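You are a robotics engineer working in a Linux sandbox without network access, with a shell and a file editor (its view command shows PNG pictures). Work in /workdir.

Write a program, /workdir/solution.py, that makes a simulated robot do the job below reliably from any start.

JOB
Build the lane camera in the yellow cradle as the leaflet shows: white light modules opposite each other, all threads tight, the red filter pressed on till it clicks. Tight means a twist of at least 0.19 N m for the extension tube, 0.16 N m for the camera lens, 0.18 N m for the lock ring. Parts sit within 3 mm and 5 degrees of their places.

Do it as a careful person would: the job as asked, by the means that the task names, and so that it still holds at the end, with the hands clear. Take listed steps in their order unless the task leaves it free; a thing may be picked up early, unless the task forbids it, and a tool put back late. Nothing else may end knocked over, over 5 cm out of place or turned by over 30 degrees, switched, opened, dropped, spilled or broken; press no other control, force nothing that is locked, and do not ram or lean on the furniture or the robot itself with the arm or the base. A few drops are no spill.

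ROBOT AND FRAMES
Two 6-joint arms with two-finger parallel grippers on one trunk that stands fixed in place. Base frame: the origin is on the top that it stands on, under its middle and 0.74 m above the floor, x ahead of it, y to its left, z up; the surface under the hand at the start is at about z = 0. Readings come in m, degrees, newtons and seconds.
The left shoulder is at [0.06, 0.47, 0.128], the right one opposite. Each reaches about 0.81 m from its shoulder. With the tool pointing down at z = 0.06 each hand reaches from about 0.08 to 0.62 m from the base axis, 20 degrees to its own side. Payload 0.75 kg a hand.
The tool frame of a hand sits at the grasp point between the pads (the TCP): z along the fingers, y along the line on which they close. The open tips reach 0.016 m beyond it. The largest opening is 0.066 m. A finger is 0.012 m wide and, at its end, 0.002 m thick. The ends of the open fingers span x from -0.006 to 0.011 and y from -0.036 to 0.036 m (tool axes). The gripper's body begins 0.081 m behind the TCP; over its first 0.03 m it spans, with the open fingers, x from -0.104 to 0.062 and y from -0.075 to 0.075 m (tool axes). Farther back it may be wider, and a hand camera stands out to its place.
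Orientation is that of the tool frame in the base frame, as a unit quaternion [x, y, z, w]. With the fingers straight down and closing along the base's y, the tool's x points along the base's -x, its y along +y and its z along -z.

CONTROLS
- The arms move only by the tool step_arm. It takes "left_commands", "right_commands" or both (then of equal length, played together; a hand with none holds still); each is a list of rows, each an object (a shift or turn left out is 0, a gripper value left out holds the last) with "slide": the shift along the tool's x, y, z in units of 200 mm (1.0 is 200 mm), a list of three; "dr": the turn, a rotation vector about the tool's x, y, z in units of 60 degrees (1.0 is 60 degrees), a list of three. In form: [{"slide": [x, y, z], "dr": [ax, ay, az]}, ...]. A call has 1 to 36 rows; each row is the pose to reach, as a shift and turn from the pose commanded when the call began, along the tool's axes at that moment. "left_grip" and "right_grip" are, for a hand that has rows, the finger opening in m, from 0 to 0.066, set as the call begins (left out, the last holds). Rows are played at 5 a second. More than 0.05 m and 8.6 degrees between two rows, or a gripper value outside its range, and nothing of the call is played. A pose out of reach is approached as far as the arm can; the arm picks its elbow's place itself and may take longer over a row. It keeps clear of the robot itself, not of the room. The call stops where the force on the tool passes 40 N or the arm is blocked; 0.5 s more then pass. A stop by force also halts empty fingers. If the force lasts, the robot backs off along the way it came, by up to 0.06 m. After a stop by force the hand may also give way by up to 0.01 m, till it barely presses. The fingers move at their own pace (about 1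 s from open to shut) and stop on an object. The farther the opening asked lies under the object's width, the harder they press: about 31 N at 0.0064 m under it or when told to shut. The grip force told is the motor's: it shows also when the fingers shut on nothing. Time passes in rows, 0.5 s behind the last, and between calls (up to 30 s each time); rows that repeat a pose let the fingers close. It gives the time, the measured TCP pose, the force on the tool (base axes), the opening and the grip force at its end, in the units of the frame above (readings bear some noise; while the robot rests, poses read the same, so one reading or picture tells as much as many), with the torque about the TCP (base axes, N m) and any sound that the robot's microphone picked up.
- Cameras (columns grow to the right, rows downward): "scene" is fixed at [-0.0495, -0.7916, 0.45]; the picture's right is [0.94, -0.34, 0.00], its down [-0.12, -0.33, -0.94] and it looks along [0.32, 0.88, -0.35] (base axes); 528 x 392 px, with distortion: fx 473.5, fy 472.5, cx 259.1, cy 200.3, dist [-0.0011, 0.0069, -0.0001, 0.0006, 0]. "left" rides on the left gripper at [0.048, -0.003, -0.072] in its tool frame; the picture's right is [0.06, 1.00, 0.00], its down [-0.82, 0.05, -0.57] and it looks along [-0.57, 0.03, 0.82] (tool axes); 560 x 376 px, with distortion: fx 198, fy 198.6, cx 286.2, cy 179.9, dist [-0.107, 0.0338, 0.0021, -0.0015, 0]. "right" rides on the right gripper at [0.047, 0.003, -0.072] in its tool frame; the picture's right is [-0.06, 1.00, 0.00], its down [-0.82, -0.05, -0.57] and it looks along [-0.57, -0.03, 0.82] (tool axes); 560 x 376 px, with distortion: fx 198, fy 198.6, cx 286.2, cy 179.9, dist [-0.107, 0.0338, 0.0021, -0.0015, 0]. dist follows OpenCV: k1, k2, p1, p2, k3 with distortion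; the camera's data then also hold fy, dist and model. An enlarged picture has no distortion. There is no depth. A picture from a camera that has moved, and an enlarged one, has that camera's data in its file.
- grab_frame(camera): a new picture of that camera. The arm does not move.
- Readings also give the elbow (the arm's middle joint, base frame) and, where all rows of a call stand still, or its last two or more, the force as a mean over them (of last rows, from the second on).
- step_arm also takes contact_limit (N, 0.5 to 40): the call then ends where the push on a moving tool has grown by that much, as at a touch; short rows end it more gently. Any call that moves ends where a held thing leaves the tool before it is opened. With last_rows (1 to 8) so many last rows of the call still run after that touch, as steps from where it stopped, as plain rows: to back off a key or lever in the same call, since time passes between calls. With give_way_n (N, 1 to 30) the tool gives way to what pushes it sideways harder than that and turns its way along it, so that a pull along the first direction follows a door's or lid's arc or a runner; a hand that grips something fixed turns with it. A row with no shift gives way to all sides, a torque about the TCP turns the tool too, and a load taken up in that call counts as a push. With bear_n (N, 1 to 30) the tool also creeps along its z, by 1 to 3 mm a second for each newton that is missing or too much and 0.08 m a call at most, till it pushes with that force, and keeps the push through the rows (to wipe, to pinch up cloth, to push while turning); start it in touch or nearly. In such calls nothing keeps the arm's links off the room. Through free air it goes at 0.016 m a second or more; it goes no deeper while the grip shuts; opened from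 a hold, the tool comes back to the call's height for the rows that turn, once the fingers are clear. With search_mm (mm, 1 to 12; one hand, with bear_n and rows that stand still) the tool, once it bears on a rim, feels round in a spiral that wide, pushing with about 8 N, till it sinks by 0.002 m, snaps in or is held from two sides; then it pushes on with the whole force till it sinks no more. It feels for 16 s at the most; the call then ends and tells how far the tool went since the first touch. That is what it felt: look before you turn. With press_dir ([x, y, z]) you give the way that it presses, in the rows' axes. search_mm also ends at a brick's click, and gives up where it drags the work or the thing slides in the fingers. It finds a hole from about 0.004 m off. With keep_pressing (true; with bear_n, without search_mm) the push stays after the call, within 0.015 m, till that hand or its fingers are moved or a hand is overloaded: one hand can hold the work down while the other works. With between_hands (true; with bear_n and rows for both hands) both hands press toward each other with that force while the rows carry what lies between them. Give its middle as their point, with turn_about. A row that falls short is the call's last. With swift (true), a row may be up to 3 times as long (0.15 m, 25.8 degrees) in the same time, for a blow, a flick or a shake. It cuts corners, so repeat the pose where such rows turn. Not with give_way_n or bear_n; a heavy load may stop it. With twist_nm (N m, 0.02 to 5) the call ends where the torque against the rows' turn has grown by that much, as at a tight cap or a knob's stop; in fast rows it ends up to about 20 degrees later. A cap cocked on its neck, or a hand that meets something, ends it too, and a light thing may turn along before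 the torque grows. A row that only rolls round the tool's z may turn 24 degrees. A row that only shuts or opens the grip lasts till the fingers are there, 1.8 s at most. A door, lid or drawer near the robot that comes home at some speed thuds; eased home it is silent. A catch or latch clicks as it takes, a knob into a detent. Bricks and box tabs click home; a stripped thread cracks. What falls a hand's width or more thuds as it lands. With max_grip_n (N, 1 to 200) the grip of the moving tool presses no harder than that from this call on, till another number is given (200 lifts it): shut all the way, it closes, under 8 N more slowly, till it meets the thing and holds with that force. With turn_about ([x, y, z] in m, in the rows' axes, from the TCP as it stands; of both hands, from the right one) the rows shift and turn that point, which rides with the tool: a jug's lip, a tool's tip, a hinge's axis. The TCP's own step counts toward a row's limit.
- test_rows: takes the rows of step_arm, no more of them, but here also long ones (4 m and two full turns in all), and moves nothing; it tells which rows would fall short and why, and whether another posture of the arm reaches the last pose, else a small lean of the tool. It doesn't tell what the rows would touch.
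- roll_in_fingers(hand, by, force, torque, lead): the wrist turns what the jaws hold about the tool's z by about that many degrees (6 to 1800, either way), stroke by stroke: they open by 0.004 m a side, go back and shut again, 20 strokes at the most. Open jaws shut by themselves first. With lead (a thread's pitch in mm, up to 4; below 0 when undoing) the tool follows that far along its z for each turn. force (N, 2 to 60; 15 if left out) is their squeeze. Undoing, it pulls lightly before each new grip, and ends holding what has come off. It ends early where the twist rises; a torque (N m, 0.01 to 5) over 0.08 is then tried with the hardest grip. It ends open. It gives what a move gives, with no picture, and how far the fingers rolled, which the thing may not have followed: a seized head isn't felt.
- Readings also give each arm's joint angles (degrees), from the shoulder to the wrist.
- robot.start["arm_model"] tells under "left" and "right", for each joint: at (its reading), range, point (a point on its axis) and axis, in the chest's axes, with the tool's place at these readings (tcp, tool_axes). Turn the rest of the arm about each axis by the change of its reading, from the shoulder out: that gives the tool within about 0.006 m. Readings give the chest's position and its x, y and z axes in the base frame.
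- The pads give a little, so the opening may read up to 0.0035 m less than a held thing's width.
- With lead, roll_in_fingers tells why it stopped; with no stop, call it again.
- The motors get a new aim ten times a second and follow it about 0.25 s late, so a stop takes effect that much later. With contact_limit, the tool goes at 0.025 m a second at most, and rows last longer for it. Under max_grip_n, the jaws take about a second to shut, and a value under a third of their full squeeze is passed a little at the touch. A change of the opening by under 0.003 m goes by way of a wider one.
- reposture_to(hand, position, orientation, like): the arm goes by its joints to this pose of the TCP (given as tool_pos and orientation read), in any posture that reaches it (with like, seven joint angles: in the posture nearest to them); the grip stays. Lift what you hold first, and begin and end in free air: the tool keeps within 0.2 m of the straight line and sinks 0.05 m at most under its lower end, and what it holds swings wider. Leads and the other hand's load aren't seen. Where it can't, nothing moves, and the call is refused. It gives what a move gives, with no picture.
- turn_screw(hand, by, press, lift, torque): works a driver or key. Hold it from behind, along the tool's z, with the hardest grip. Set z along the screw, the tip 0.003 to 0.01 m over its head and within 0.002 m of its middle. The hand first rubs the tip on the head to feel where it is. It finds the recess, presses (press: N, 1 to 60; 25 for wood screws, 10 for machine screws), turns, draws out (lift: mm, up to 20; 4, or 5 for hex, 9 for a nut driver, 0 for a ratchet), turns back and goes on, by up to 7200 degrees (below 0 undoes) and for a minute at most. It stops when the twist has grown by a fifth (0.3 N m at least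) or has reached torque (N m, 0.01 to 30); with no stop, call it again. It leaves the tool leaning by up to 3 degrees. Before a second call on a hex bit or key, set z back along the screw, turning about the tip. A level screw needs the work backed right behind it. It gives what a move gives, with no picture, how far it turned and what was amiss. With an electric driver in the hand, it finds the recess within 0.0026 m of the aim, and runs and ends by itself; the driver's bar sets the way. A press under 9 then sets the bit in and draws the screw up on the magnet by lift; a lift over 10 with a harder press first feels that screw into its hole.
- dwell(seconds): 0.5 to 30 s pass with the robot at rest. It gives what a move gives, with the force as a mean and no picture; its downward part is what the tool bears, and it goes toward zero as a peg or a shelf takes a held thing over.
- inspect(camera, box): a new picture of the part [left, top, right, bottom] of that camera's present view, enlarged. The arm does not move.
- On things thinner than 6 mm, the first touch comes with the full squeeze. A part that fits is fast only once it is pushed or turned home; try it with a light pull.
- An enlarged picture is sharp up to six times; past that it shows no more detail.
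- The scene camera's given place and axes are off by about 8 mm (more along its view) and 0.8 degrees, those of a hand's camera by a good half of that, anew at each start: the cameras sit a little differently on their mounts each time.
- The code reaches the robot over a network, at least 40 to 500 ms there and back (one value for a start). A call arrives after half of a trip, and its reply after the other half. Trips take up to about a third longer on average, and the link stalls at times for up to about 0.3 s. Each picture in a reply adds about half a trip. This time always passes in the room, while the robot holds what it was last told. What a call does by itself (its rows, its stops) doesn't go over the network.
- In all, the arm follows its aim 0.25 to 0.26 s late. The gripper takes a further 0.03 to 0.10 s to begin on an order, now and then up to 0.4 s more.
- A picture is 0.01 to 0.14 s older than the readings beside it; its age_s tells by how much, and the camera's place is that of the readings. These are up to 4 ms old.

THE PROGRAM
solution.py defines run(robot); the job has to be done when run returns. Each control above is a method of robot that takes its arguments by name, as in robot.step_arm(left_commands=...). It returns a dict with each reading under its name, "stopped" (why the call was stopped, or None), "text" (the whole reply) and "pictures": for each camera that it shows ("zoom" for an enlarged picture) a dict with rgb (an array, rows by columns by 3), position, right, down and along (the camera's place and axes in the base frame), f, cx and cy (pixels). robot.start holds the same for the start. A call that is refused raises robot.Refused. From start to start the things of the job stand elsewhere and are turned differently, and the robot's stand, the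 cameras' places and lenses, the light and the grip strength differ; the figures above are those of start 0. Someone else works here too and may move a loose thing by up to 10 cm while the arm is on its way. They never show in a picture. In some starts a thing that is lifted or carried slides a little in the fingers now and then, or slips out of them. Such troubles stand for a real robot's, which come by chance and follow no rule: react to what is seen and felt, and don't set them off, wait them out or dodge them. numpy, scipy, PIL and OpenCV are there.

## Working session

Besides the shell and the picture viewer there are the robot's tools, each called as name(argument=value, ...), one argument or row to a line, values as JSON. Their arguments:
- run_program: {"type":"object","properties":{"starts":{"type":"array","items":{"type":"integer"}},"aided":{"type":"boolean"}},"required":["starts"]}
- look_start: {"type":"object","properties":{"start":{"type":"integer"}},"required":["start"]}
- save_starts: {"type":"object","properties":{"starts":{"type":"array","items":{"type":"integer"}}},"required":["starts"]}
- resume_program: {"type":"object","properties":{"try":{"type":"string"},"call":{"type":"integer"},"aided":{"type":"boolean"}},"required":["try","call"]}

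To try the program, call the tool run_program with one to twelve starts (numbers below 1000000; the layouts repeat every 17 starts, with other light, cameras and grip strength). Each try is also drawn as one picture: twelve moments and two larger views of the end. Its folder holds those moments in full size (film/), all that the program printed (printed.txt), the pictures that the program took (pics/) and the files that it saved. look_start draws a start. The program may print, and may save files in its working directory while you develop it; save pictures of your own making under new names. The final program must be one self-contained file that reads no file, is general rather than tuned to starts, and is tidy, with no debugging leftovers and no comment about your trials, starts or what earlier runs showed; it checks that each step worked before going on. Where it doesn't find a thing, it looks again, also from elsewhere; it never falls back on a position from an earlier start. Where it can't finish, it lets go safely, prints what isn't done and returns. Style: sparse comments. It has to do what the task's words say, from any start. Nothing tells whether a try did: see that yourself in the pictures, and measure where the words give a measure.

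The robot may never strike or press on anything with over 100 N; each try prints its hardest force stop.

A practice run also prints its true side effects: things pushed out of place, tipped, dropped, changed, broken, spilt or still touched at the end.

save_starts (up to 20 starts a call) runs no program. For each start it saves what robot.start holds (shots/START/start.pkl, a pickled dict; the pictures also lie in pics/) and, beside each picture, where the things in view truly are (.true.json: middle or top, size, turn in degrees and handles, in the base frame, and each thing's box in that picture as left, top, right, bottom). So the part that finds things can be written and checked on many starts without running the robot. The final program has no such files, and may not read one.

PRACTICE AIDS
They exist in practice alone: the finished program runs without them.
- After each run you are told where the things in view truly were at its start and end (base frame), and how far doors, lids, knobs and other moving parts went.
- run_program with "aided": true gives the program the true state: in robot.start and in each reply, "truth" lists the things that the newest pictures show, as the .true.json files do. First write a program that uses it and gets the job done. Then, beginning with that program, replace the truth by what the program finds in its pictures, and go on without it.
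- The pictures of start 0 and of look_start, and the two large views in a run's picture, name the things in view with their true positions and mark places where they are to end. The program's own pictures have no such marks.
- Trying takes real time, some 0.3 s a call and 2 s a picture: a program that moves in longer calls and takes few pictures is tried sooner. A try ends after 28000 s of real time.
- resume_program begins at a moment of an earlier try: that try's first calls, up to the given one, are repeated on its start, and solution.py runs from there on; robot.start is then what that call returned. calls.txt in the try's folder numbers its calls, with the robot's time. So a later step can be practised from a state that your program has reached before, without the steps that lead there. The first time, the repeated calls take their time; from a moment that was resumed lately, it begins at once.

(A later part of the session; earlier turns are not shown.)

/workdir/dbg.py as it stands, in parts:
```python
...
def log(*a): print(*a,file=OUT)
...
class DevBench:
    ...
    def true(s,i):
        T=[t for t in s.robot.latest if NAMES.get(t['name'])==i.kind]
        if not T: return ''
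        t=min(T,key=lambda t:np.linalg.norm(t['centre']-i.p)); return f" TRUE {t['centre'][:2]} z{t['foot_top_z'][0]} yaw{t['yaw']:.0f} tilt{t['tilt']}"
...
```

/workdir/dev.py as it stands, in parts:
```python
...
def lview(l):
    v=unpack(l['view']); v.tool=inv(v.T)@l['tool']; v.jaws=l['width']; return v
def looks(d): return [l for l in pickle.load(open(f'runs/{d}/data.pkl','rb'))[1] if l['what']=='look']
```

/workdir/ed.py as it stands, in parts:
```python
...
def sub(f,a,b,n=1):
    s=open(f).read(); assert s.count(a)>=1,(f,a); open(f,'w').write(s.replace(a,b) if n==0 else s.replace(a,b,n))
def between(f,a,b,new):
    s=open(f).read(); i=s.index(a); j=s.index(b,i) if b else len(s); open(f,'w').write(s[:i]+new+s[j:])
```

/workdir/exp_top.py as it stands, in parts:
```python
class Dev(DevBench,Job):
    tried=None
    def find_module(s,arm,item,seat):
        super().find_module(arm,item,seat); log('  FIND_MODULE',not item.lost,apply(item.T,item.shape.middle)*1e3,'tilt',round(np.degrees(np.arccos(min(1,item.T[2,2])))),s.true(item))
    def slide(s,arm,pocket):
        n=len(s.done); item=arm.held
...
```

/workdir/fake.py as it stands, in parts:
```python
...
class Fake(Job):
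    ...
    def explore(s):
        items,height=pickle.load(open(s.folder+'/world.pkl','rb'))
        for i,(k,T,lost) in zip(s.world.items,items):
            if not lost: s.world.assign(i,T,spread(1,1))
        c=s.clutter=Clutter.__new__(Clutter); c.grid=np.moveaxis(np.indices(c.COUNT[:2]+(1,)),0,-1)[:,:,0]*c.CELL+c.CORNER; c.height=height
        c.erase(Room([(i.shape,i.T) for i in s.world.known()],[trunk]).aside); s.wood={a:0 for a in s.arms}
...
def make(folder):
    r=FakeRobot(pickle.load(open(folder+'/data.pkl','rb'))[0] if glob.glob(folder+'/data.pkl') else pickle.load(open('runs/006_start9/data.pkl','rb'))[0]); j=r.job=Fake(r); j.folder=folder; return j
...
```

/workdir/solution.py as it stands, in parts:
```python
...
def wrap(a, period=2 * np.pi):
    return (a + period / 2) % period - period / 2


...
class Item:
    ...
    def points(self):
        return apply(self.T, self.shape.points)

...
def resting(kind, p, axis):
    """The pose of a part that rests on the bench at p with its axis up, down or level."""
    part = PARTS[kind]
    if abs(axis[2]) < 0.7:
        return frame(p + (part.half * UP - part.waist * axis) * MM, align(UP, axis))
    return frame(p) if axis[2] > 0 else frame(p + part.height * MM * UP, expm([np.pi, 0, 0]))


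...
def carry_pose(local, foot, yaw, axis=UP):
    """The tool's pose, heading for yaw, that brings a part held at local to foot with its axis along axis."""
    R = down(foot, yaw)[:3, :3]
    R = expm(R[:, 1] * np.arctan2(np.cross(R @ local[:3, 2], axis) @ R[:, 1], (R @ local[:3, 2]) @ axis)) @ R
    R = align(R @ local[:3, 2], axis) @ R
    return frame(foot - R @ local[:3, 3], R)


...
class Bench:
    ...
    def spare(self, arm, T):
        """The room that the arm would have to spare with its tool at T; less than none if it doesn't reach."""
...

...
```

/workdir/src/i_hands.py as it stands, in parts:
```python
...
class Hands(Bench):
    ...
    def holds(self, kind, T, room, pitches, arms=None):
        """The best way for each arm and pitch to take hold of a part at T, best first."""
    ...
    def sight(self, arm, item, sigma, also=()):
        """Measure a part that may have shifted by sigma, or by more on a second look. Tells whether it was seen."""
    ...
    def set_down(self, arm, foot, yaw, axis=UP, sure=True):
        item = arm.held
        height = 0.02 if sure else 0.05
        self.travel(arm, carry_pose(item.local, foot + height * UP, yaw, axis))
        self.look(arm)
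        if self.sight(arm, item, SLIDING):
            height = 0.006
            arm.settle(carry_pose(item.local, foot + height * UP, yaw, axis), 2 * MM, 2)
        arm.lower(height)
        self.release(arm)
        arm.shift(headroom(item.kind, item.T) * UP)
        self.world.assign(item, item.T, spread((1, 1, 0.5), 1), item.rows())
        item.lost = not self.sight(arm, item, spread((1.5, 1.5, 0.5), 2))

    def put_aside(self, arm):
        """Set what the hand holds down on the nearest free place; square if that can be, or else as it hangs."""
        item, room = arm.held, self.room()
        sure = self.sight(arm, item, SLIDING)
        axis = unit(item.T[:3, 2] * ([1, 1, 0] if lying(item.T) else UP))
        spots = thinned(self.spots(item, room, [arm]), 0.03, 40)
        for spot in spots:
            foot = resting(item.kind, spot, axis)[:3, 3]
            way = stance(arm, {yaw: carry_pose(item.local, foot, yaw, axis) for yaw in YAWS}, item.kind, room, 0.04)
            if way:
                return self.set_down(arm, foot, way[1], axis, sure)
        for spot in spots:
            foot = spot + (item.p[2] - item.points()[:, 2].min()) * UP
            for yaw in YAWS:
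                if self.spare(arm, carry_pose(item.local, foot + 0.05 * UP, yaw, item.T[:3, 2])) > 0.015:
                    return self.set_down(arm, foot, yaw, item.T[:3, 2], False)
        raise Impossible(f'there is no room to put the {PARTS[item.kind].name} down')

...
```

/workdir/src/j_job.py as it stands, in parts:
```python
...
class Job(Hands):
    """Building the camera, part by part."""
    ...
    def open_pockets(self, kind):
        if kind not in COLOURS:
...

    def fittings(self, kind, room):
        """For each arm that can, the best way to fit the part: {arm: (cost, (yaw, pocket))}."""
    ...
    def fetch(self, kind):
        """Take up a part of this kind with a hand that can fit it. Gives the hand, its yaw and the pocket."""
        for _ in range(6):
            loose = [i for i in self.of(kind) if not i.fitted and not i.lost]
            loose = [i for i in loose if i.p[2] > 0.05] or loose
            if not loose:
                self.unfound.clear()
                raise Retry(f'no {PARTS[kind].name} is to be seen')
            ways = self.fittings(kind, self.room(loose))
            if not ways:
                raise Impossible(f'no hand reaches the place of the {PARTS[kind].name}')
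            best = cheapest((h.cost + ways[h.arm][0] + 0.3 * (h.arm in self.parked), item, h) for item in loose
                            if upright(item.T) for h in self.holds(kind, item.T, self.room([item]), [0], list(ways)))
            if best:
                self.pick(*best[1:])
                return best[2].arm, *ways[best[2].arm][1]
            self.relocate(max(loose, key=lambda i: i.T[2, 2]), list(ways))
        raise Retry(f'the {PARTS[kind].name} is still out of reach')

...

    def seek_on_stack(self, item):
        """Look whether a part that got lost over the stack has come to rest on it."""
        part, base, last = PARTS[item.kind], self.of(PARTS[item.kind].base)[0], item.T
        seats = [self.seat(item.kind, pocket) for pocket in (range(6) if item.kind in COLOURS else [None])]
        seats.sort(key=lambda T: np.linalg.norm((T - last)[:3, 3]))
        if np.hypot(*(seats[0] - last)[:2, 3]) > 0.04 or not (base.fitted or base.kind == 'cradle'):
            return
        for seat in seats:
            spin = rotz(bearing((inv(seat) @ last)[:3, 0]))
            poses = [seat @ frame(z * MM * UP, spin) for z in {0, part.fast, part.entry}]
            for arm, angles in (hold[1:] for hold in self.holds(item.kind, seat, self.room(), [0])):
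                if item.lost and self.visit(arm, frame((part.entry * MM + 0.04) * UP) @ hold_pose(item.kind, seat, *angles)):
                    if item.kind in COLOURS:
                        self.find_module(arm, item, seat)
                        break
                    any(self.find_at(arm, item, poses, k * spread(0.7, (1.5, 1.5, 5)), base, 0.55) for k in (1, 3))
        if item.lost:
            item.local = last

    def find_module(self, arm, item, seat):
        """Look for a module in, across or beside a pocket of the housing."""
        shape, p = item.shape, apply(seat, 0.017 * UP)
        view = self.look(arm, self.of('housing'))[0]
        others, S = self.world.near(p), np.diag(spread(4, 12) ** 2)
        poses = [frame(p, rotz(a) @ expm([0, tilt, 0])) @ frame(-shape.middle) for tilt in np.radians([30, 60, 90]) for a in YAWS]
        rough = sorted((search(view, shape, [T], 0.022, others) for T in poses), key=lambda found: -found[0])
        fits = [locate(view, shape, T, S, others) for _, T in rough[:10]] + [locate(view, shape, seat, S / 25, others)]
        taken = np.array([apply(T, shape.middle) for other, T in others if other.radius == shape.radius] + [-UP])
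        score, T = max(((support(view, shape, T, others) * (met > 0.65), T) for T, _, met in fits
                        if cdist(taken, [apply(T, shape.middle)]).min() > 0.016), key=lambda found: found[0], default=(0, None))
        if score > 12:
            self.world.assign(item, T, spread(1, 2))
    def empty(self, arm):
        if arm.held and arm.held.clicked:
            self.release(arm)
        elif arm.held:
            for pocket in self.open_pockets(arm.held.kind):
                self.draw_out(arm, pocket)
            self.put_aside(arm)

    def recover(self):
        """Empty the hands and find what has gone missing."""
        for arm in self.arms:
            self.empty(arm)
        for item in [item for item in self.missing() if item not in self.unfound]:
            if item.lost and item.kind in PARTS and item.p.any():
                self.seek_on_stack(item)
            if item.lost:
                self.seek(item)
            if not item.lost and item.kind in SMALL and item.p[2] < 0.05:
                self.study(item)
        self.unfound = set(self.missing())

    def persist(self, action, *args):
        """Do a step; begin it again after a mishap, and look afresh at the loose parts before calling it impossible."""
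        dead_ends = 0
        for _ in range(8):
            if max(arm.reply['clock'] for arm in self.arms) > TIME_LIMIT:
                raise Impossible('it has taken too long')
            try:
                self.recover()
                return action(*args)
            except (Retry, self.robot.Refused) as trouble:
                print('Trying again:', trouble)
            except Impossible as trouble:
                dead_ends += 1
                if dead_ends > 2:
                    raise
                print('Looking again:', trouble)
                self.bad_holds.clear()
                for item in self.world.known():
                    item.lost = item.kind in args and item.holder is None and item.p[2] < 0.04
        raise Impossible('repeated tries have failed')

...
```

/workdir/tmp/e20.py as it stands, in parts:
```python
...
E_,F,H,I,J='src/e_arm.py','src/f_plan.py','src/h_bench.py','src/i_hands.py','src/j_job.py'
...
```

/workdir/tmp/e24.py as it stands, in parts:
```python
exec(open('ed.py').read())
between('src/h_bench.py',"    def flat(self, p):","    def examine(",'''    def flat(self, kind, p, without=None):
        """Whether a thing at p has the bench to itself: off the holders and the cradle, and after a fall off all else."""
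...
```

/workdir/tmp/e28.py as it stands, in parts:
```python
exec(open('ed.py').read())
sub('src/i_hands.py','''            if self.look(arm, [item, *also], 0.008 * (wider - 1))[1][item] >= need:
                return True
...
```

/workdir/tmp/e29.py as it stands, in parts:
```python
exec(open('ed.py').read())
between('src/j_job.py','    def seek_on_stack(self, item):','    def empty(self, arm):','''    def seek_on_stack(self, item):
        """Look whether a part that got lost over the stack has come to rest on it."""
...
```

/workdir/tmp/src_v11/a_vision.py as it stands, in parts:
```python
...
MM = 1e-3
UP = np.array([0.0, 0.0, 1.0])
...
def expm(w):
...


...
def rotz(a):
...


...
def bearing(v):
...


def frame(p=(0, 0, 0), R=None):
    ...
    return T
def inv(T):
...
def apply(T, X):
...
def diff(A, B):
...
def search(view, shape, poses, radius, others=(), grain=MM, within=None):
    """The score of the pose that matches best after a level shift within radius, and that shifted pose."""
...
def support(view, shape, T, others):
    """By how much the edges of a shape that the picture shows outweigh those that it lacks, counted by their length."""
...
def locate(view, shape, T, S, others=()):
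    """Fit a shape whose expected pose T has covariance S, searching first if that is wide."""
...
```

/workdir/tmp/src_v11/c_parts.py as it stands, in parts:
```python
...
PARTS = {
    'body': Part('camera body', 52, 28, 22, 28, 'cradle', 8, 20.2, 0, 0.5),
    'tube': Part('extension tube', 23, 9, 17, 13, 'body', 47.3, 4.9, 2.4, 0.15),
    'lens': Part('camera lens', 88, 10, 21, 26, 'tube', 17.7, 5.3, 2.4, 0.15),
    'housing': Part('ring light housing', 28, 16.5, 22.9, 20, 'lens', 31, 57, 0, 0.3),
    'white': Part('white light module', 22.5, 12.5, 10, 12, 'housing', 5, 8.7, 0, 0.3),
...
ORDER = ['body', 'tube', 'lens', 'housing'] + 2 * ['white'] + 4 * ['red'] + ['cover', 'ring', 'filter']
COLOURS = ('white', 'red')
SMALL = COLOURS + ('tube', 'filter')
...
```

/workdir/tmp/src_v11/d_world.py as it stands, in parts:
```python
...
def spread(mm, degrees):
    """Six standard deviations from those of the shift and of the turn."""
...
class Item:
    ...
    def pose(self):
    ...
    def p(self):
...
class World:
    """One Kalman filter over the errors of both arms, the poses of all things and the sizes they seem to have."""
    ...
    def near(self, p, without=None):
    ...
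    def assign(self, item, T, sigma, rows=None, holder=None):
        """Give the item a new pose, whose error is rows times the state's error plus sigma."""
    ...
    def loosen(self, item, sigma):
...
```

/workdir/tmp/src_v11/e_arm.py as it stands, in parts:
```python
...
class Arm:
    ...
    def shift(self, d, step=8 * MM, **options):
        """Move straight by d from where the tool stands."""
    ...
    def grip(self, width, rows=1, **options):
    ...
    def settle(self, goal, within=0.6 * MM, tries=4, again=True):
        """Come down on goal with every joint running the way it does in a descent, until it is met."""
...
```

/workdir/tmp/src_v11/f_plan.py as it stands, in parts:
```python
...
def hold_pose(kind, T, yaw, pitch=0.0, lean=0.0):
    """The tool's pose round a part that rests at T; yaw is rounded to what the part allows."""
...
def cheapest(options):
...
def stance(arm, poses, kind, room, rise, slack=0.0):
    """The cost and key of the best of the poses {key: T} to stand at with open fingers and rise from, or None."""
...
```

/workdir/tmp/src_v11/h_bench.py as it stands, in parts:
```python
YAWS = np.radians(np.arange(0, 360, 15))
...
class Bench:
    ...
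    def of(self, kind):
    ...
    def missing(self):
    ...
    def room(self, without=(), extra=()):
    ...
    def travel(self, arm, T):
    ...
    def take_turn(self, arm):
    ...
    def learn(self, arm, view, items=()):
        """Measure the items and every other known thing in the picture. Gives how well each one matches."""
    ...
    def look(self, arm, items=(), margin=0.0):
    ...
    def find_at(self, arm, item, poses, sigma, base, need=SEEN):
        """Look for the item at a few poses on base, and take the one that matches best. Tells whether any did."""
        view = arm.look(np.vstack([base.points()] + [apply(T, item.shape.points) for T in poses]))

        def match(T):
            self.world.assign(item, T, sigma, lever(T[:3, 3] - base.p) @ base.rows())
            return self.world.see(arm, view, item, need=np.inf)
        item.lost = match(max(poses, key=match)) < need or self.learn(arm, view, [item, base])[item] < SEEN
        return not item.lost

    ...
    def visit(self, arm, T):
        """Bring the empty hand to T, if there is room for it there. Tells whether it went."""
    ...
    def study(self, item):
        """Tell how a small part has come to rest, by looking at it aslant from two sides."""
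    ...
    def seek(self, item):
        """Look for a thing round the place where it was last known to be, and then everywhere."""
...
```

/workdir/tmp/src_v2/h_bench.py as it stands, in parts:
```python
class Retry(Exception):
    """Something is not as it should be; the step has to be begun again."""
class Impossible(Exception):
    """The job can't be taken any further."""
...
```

```bash
cd /workdir && cat > tmp/e30.py <<'E'
exec(open('ed.py').read())
between('src/j_job.py','    def seek_on_stack(self, item):','    def empty(self, arm):','''    def seek_on_stack(self, item):
        """Look whether a part that got lost over its seat has come to rest in it or on its rim."""
        part, base, seat = PARTS[item.kind], self.of(PARTS[item.kind].base)[0], self.seat(item.kind)
        if np.hypot(*(item.p - seat[:3, 3])[:2]) > 0.04 or not (base.fitted or base.kind == 'cradle'):
            return
        spin, last = rotz(bearing((inv(seat) @ item.T)[:3, 0])), item.T
        poses = [seat @ frame(z * MM * UP, spin) for z in sorted({0, part.fast, part.entry})]
        for hold in self.holds(item.kind, seat, self.room(), [0]):
            if item.lost and self.visit(hold.arm, frame((part.entry * MM + 0.04) * UP) @ hold_pose(item.kind, seat, *hold.angles)):
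                any(self.find_at(hold.arm, item, poses, k * spread(0.7, (1.5, 1.5, 5)), base, 0.55) for k in (1, 3))
        if item.lost:
            item.local = last

    def study_housing(self, lost):
        """See how the housing stands, and look all round it for those of the lost modules that fell near it."""
        housing = self.of('housing')[0]
        lost = [item for item in lost if item.kind in COLOURS and np.hypot(*(item.p - housing.p)[:2]) < 0.09]
        for pocket in (0, 2, 4, 5, 3, 1):
            seat = self.seat('red', pocket)
            for _, arm, angles in sorted(self.holds('red', seat, self.room(), [0]), key=lambda h: h.arm in self.parked):
                if self.visit(arm, frame(0.05 * UP) @ hold_pose('red', seat, *angles)):
                    view = self.look(arm, [housing], 0.005)[0]
                    self.find_spin(arm, view, housing)
                    if all([not item.lost or self.find_module(view, item) for item in lost]):
                        return
                    break

    def find_spin(self, arm, view, housing):
        """The housing spins at a touch; its pockets and the modules in them tell how far it has."""
        local, parts = housing.local, [i for i in self.world.known() if housing in (i, i.holder)]

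        def match(spin):
            housing.local = local @ frame(R=rotz(spin))
            return sum(support(view, i.shape, i.T, self.world.near(i.p, i)) for i in parts) - 8 * abs(spin)
        match(max(np.radians(np.arange(-100, 101)), key=match))
        self.world.loosen(housing, spread(0, (0, 0, 1)))
        self.learn(arm, view, [housing])

    def find_module(self, view, item):
        """Look for a module in, across or beside the pockets of the housing. Tells whether it is there."""
        shape, S, found = item.shape, np.diag(spread(4, 12) ** 2), []
        others = self.world.near(self.seat(item.kind)[:3, 3])
        for seat in (self.seat(item.kind, pocket) for pocket in range(6)):
            poses = [seat @ frame(0.0155 * UP, rotz(a) @ expm([0, tilt, 0])) @ frame(-shape.middle)
                     for tilt in np.radians([30, 50, 65, 90]) for a in YAWS]
            rough = sorted((search(view, shape, [T], 0.018, others) for T in poses), key=lambda result: -result[0])
            found += [locate(view, shape, T, S, others)[0] for _, T in rough[:12]] + [locate(view, shape, seat, S / 25, others)[0]]
        for known in self.world.known():
            found = [T for T in found if known.kind not in COLOURS or np.linalg.norm((T - known.T)[:3] @ [*shape.middle, 1]) > 0.016]
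        scores = [support(view, shape, T, others) for T in found]
        if max(scores, default=0) > 11:
            self.world.assign(item, found[np.argmax(scores)], spread(2, 3))
        return not item.lost

    def pluck(self, item):
        """Take a module that has tumbled on the housing as it lies, to be put down on the bench."""
        housing = self.of('housing')[0]

        def goal(yaw, height=0.0):
            middle = apply(item.T, item.shape.middle)
            return hold_pose(item.kind, frame(np.r_[middle[:2], housing.p[2] + 0.004 + height]), yaw)
        yaws = bearing(goal(0)[:3, 3] - housing.p) + np.radians([0, 15, -15, 180, 165, 195])
        ways = [(stance(arm, {yaw: goal(yaw) for yaw in yaws}, item.kind, self.room([item]), 0.035), arm) for arm in self.arms]
        best = cheapest((*way, arm) for way, arm in ways if way)
        if not best:
            raise Impossible(f'no hand gets to the {PARTS[item.kind].name} on the housing')
        _, yaw, arm = best
        self.take_turn(arm)
        self.travel(arm, goal(yaw, 0.035))
        arm.grip(0.04, 2, max_grip_n=200)
        self.sight(arm, item, spread(1, 2), [housing])
        arm.settle(goal(yaw, 0.02), tries=1)
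        arm.settle(goal(yaw), MM, 2)
        arm.grip(0.0, 3, max_grip_n=15)
        if arm.width < 0.012:
            item.lost = True
            return arm.grip(0.04, 2, max_grip_n=200)
        self.world.assign(item, inv(arm.pose()) @ item.T, spread(2, 8), holder=arm)
        arm.held = item
        arm.shift(0.03 * UP, step=0.004)

''')
between('src/j_job.py','    def recover(self):','    def persist(','''    def recover(self, troubled):
        """Empty the hands and find what has gone missing."""
        for arm in self.arms:
            self.empty(arm)
        lost = [item for item in self.missing() if item not in self.unfound]
        if troubled and self.of('housing')[0].fitted and 'cover' not in self.done:
            self.study_housing(lost)
        for item in lost:
            if item.lost and item.kind in PARTS and item.kind not in COLOURS and item.p.any():
                self.seek_on_stack(item)
            if item.lost:
                self.seek(item)
            if not item.lost and item.kind in SMALL and item.p[2] < 0.05:
                self.study(item)
        self.unfound = set(self.missing())

''')
sub('src/j_job.py','''        for _ in range(8):
            if max(arm.reply''','''        for attempt in range(10):
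            if max(arm.reply''')
sub('src/j_job.py','self.recover()','self.recover(attempt > 0)')
sub('src/j_job.py','''            ways = self.fittings(kind, self.room(loose))
''','''            if kind in COLOURS and loose[0].p[2] > 0.05 and loose[0].T[2, 2] < np.cos(np.radians(15)):
                self.pluck(loose[0])
                raise Retry(f'the {PARTS[kind].name} had tumbled on the housing')
            ways = self.fittings(kind, self.room(loose))
''')
sub('src/h_bench.py','''take the one that matches best. Tells whether any did."""''','''take the first unless another matches much better."""''')
sub('src/h_bench.py','''        item.lost = match(max(poses, key=match)) < need or''','''        best = max(poses, key=lambda T: match(T) + 0.1 * (T is poses[0]))
        item.lost = match(best) < need or''')
E
python3 tmp/e30.py; grep -n "def stance" -A22 src/f_plan.py; grep -n "def cheapest" -A3 src/*.py
cat > an15.py <<'E'
exec(open('dev.py').read())
import re,types,time
rng=np.random.default_rng(0)
for r in sys.argv[1:]:
    txt=open(f'runs/026_start{r}/log.txt').read(); L={l['n']:l for l in looks('026_start'+r)}; out=[]
    for n in re.findall(r'  look (\d+) . housing .*\n(?:   support.*\n)*  FIND_MODULE',txt):
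        l=L[int(n)]; v=lview(l); w=World(); H=None
        for i,k,T,_,m in l['items']:
            it=w.items[i]; it.lost=False; it.local=T
            if k=='housing': H=it
            elif k in COLOURS and T[2,3]>.09 and T[2,2]>.99: it.local=inv(H.T)@T; it.holder=H
        T0=H.local; d=rng.uniform(-35,35); H.local=T0@frame(R=rotz(np.radians(d))); t=time.time()
        Job.find_spin(types.SimpleNamespace(world=w,learn=lambda *a:0),None,v,H)
        out.append(f"{n}:{np.degrees(diff(H.local,T0)[5]):.0f}")
    print(r,' '.join(out),f'{time.time()-t:.1f}s',flush=True)
E
export OMP_NUM_THREADS=1 OPENBLAS_NUM_THREADS=1; (python3 an15.py 239 250 243 246 > tmp/tA.txt 2>&1 & python3 an15.py 242 247 238 249 > tmp/tB.txt 2>&1; wait); cat tmp/tA.txt tmp/tB.txt
```

```text
140:def stance(arm, poses, kind, room, rise, slack=0.0):
141-    """The cost and key of the best of the poses {key: T} to stand at with open fingers and rise from, or None."""
142-    points, needs = hand_cloud(opening(kind))
143-    needs, upper, options = needs - slack, points[:, 2] < 0.008, []
144-    for key, T in poses.items():
145-        stretch = max(arm.stretch(T), arm.stretch(frame(rise * UP) @ T))
146-        if stretch < 0.602:
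147-            options.append((0.15 * arm.guess(T)[5] ** 2 + 3 * (1 + T[2, 2]) + np.exp((stretch - 0.595) / 0.012), key))
148-    best = None
149-    for cost, key in sorted(options, key=lambda o: o[0]):
150-        if best and cost > best[0] - 0.1:
151-            break
152-        X = apply(poses[key], points)
153-        gaps = room.distance(X) - needs
154-        if gaps.min() < -MM or gaps[upper].min() < 0:
155-            continue
156-        over = room.distance(np.vstack([X[upper] + k * rise * UP for k in (0.5, 1)])) - np.tile(needs[upper], 2)
157-        gap = min(gaps[upper].min(), over.min())
158-        cost += 3 * np.exp(-gap / 0.006)
159-        q = arm.posture(poses[key]) if gap > 0 and not (best and cost > best[0]) else None
160-        if q is not None and room.gap(arm, q, (points, needs)) >= -MM and arm.reaches(frame(rise * UP) @ poses[key]):
161-            best = cheapest([(cost + 2 * q[3] ** 2, key)] + [best] * bool(best))
162-    return best
src/f_plan.py:136:def cheapest(options):
src/f_plan.py-137-    return min((o for o in options if o[0] < np.inf), key=lambda o: o[0], default=None)
src/f_plan.py-138-
src/f_plan.py-139-
239 98:-2 142:-0 143:-0 144:0 145:-0 146:-0 147:0 216:0 1.4s
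250 123:0 124:-1 125:0 126:-60 127:0 128:0 0.5s
243 103:0 0.5s
246 80:-1 0.6s
242 96:-0 127:-0 128:-0 129:0 130:-0 131:-0 132:0 230:62 283:0 284:120 285:0 286:0 287:120 2.1s
247 134:-60 0.7s
238 78:0 125:0 1.7s
249 93:0 138:-6 1.6s
```

```bash
cd /workdir && cat > tmp/q.py <<'E'
import sys; sys.argv=['x']; exec(open('fake.py').read())
for folder in ['runs/026_start238','runs/026_start243','runs/026_start246','runs/025_start229']:
    j=make(folder); j.explore(); j.study_housing=lambda lost:None
    for k in ORDER[:6]: j.persist(j.fit_part,k); j.done.append(k)
    red=j.of('red')[0]
    for pocket in j.open_pockets('red'):
      for head in(90,0,180,-135):
        seat=j.seat('red',pocket); T=seat@frame(.015*UP,rotz(pocket*np.pi/3+np.radians(head))@expm([0,.95,0]))@frame(-red.shape.middle)
        j.world.assign(red,T,spread(1,1))
        try:
            j.pluck(red); arm=[a for a in j.arms if a.held][0]; j.empty(arm); print('ok',end=' ')
        except Exception as e: print('\n',pocket,head,repr(e))
E
export OMP_NUM_THREADS=1 OPENBLAS_NUM_THREADS=1; timeout 500 python3 tmp/q.py 2>&1 | grep -v -E "^ pick" | sed 's/  */ /g' | awk '/down red/{d++; next} {print} END{print d,"downs"}' | cut -c1-160 | head -30
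```

```text
 down white [130. 105. 0.] [0. 0. 1.]
 gap 4 lack 0 left [106. 129. 37.] red [10. 19. 30. 42. 28. 22. 26. 40. 26. 23. 14. 17. 5. 4. 19.] [106. 128. 62.]
ok gap 3 lack 0 left [269. 27. 171.] None [ 3. 8. 21. 20. 22. 25. 22. 27. 32. 38. 46. 38. 36. 39. 46. 39. 36. 25. 15. 19. 19.] [106. 127. 70.]
 gap 4 lack 0 right [ 171. -113. 38.] red [16. 17. 28. 37. 45. 57. 64. 75. 64. 55. 46. 37. 13. 4.] [ 171. -113. 38.]
 gap 5 lack 0 left [138. 121. 38.] red [19. 10. 18. 33. 43. 67. 89. 99. 95. 79. 63. 50. 25. 19. 5. 7. 16.] [140. 113. 97.]
ok gap 5 lack 0 left [346. 30. 171.] None [ 9. 5. 26. 29. 55. 53. 60. 55. 34. 28. 18. 18. 28. 19.] [140. 113. 105.]
 gap 2 lack 0 left [125. 120. 41.] red [22. 36. 29. 28. 27. 32. 40. 40. 51. 64. 77. 89. 80. 60. 45. 32. 28. 17. 9. 4. 2. 5. 10.] [125. 110. 98.]
ok pick white [336. 98. 0.] left 1.4 [255. 15. 0.]
 down white [355. 180. 0.] [0. 0. 1.]
 gap -7 lack 0 left [452. 373. 38.] red [ 17. 35. 48. 71. 94. 89. 88. 92. 99. 110. 102. 87. 76. 66. 58. 52. 47. 43. 40. 38. 35. 34. 41. 25. 11. -2. -7. -5. -0. 
ok gap -4 lack 0 left [225. 41. 171.] None [ 8. 1. -3. -4. 4. 17. 27. 48. 41. 42. 45. 48. 51. 54. 59. 65. 73. 82. 93. 107. 116. 108. 103. 102. 104. 109. 85. 61.
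 gap -9 lack 0 left [453. 374. 37.] red [ 18. 35. 47. 70. 93. 88. 86. 88. 93. 101. 102. 86. 73. 61. 51. 43. 38. 35. 32. 29. 29. 31. 35. 45. 43. 24. 10. -9. -9. 
 gap 5 lack 0 right [ 128. -113. 38.] red [16. 27. 34. 40. 51. 56. 66. 57. 50. 38. 28. 9. 5.] [ 128. -113. 38.]

 5 90 Retry('out of reach')
 gap -7 lack 0 left [452. 373. 38.] red [ 20. 34. 46. 68. 91. 95. 103. 110. 95. 82. 72. 64. 57. 53. 49. 45. 42. 39. 36. 36. 44. 29. 11. -0. -7. -6. -1. 6. 16.] 
ok gap -5 lack 0 left [300. 20. 171.] None [ 7. 0. -4. -5. 6. 17. 31. 51. 43. 43. 46. 49. 53. 56. 60. 66. 73. 81. 91. 104. 118. 112. 107. 105. 82. 59. 36. 27. 1
 gap 3 lack 0 left [352. 178. 41.] red [10. 15. 17. 19. 25. 26. 25. 22. 23. 27. 24. 24. 12. 5. 3. 6.] [354. 177. 61.]
ok down white [130. 90. 0.] [0. 0. 1.]
 gap 4 lack 0 left [129. 82. 38.] red [17. 35. 28. 25. 30. 36. 37. 51. 66. 83. 91. 71. 63. 55. 47. 39. 13. 4.] [129. 82. 38.]
 gap 6 lack 0 left [112. 148. 41.] red [21. 37. 28. 27. 26. 32. 31. 43. 56. 69. 83. 96. 95. 84. 68. 52. 40. 28. 19. 11. 7. 6. 9.] [113. 142. 69.]
ok down white [130. 90. 0.] [0. 0. 1.]
 gap 5 lack 0 left [129. 82. 38.] red [17. 35. 28. 26. 30. 36. 38. 52. 67. 84. 91. 70. 63. 54. 46. 39. 13. 5.] [129. 82. 38.]
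 gap 6 lack 0 left [112. 148. 41.] red [21. 37. 28. 27. 26. 32. 32. 43. 56. 70. 83. 97. 95. 84. 68. 52. 40. 28. 19. 11. 7. 6. 9.] [112. 142. 69.]
ok 
64 downs
```

```bash
cd /workdir && cat > tmp/e31.py <<'E'
exec(open('ed.py').read())
sub('src/i_hands.py','''        for spot in spots:
            foot = resting(''','''        for spot in spots if abs(item.local[1, 2]) < 0.3 else ():
            foot = resting(''')
sub('src/i_hands.py','''        for spot in spots:
            foot = spot + (item.p[2] - item.points()[:, 2].min()) * UP
            for yaw in YAWS:
                if self.spare(arm, carry_pose(item.local, foot + 0.05 * UP, yaw, item.T[:3, 2])) > 0.015:
                    return self.set_down(arm, foot, yaw, item.T[:3, 2], False)
''','''        for spot in spots:
            foot = spot + (item.p[2] - item.points()[:, 2].min()) * UP
            for turn in sorted(wrap(YAWS), key=abs):
                yaw, axis = bearing(-arm.pose()[:3, 0]) + turn, rotz(turn) @ item.T[:3, 2]
                if all(self.spare(arm, carry_pose(item.local, foot + z * UP, yaw, axis)) > 0.012 for z in (0.05, 0.025)):
                    return self.set_down(arm, foot, yaw, axis, False)
''')
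sub('src/i_hands.py','''        item.lost = not self.sight(arm, item, spread((1.5, 1.5, 0.5), 2))''','''        item.lost = not (self.sight(arm, item, spread((1.5, 1.5, 0.5), 2)) and sure)''')
s=open('exp_top.py').read()
s=s.replace('''    def find_module(s,arm,item,seat):
        super().find_module(arm,item,seat); log(''','''    def find_spin(s,arm,view,h):
        b=bearing(h.T[:3,0]); super().find_spin(arm,view,h); log('  SPIN',round(np.degrees(wrap(bearing(h.T[:3,0])-b))),round(np.degrees(bearing(h.T[:3,0]))),s.true(h))
    def pluck(s,item):
        log(f't={s.robot.t:.0f} c{s.robot.calls} PLUCK',s.true(item)); super().pluck(item)
        if not item.lost: s.look(item.holder,[item])
    def find_module(s,view,item):
        r=super().find_module(view,item); log(''').replace("s.true(item))\n    def slide","s.true(item)); return r\n    def slide")
open('exp_top.py','w').write(s)
E
python3 tmp/e31.py; export OMP_NUM_THREADS=1 OPENBLAS_NUM_THREADS=1; timeout 500 python3 tmp/q.py 2>&1 | grep -v -E "^ pick" | sed 's/  */ /g' | awk '/down red/{d++; next} {print} END{print d,"downs"}' | cut -c1-100 | grep -v -E "gap [2-6] " | head; python3 mk.py exp_top.py; python3 -c "import ast;ast.parse(open('solution.py').read())"; sed -n 1,12p exp_top.py | cut -c1-200
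```

```text
 down white [130. 105. 0.] [0. 0. 1.]
ok pick white [336. 98. 0.] left 1.4 [255. 15. 0.]
 down white [355. 180. 0.] [0. 0. 1.]
 gap -7 lack 0 left [452. 373. 38.] red [ 17. 35. 48. 71. 94. 89. 88. 92. 99. 110. 102. 87. 76. 66. 
ok gap -4 lack 0 left [225. 41. 171.] None [ 8. 1. -3. -4. 4. 17. 27. 48. 41. 42. 45. 48. 51. 54. 59
 gap -7 lack 0 left [452. 373. 38.] red [ 20. 34. 46. 68. 91. 95. 103. 110. 95. 82. 72. 64. 57. 53. 
ok gap -5 lack 0 left [300. 20. 171.] None [ 7. 0. -4. -5. 6. 17. 31. 51. 43. 43. 46. 49. 53. 56. 60
ok down white [130. 90. 0.] [0. 0. 1.]
ok down white [130. 90. 0.] [0. 0. 1.]
ok 

class Dev(DevBench,Job):
    tried=None
    def find_spin(s,arm,view,h):
        b=bearing(h.T[:3,0]); super().find_spin(arm,view,h); log('  SPIN',round(np.degrees(wrap(bearing(h.T[:3,0])-b))),round(np.degrees(bearing(h.T[:3,0]))),s.true(h))
    def pluck(s,item):
        log(f't={s.robot.t:.0f} c{s.robot.calls} PLUCK',s.true(item)); super().pluck(item)
        if not item.lost: s.look(item.holder,[item])
    def find_module(s,view,item):
        r=super().find_module(view,item); log('  FIND_MODULE',not item.lost,apply(item.T,item.shape.middle)*1e3,'tilt',round(np.degrees(np.arccos(min(1,item.T[2,2])))),s.true(item)); return r
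    def slide(s,arm,pocket):
        n=len(s.done); item=arm.held
```

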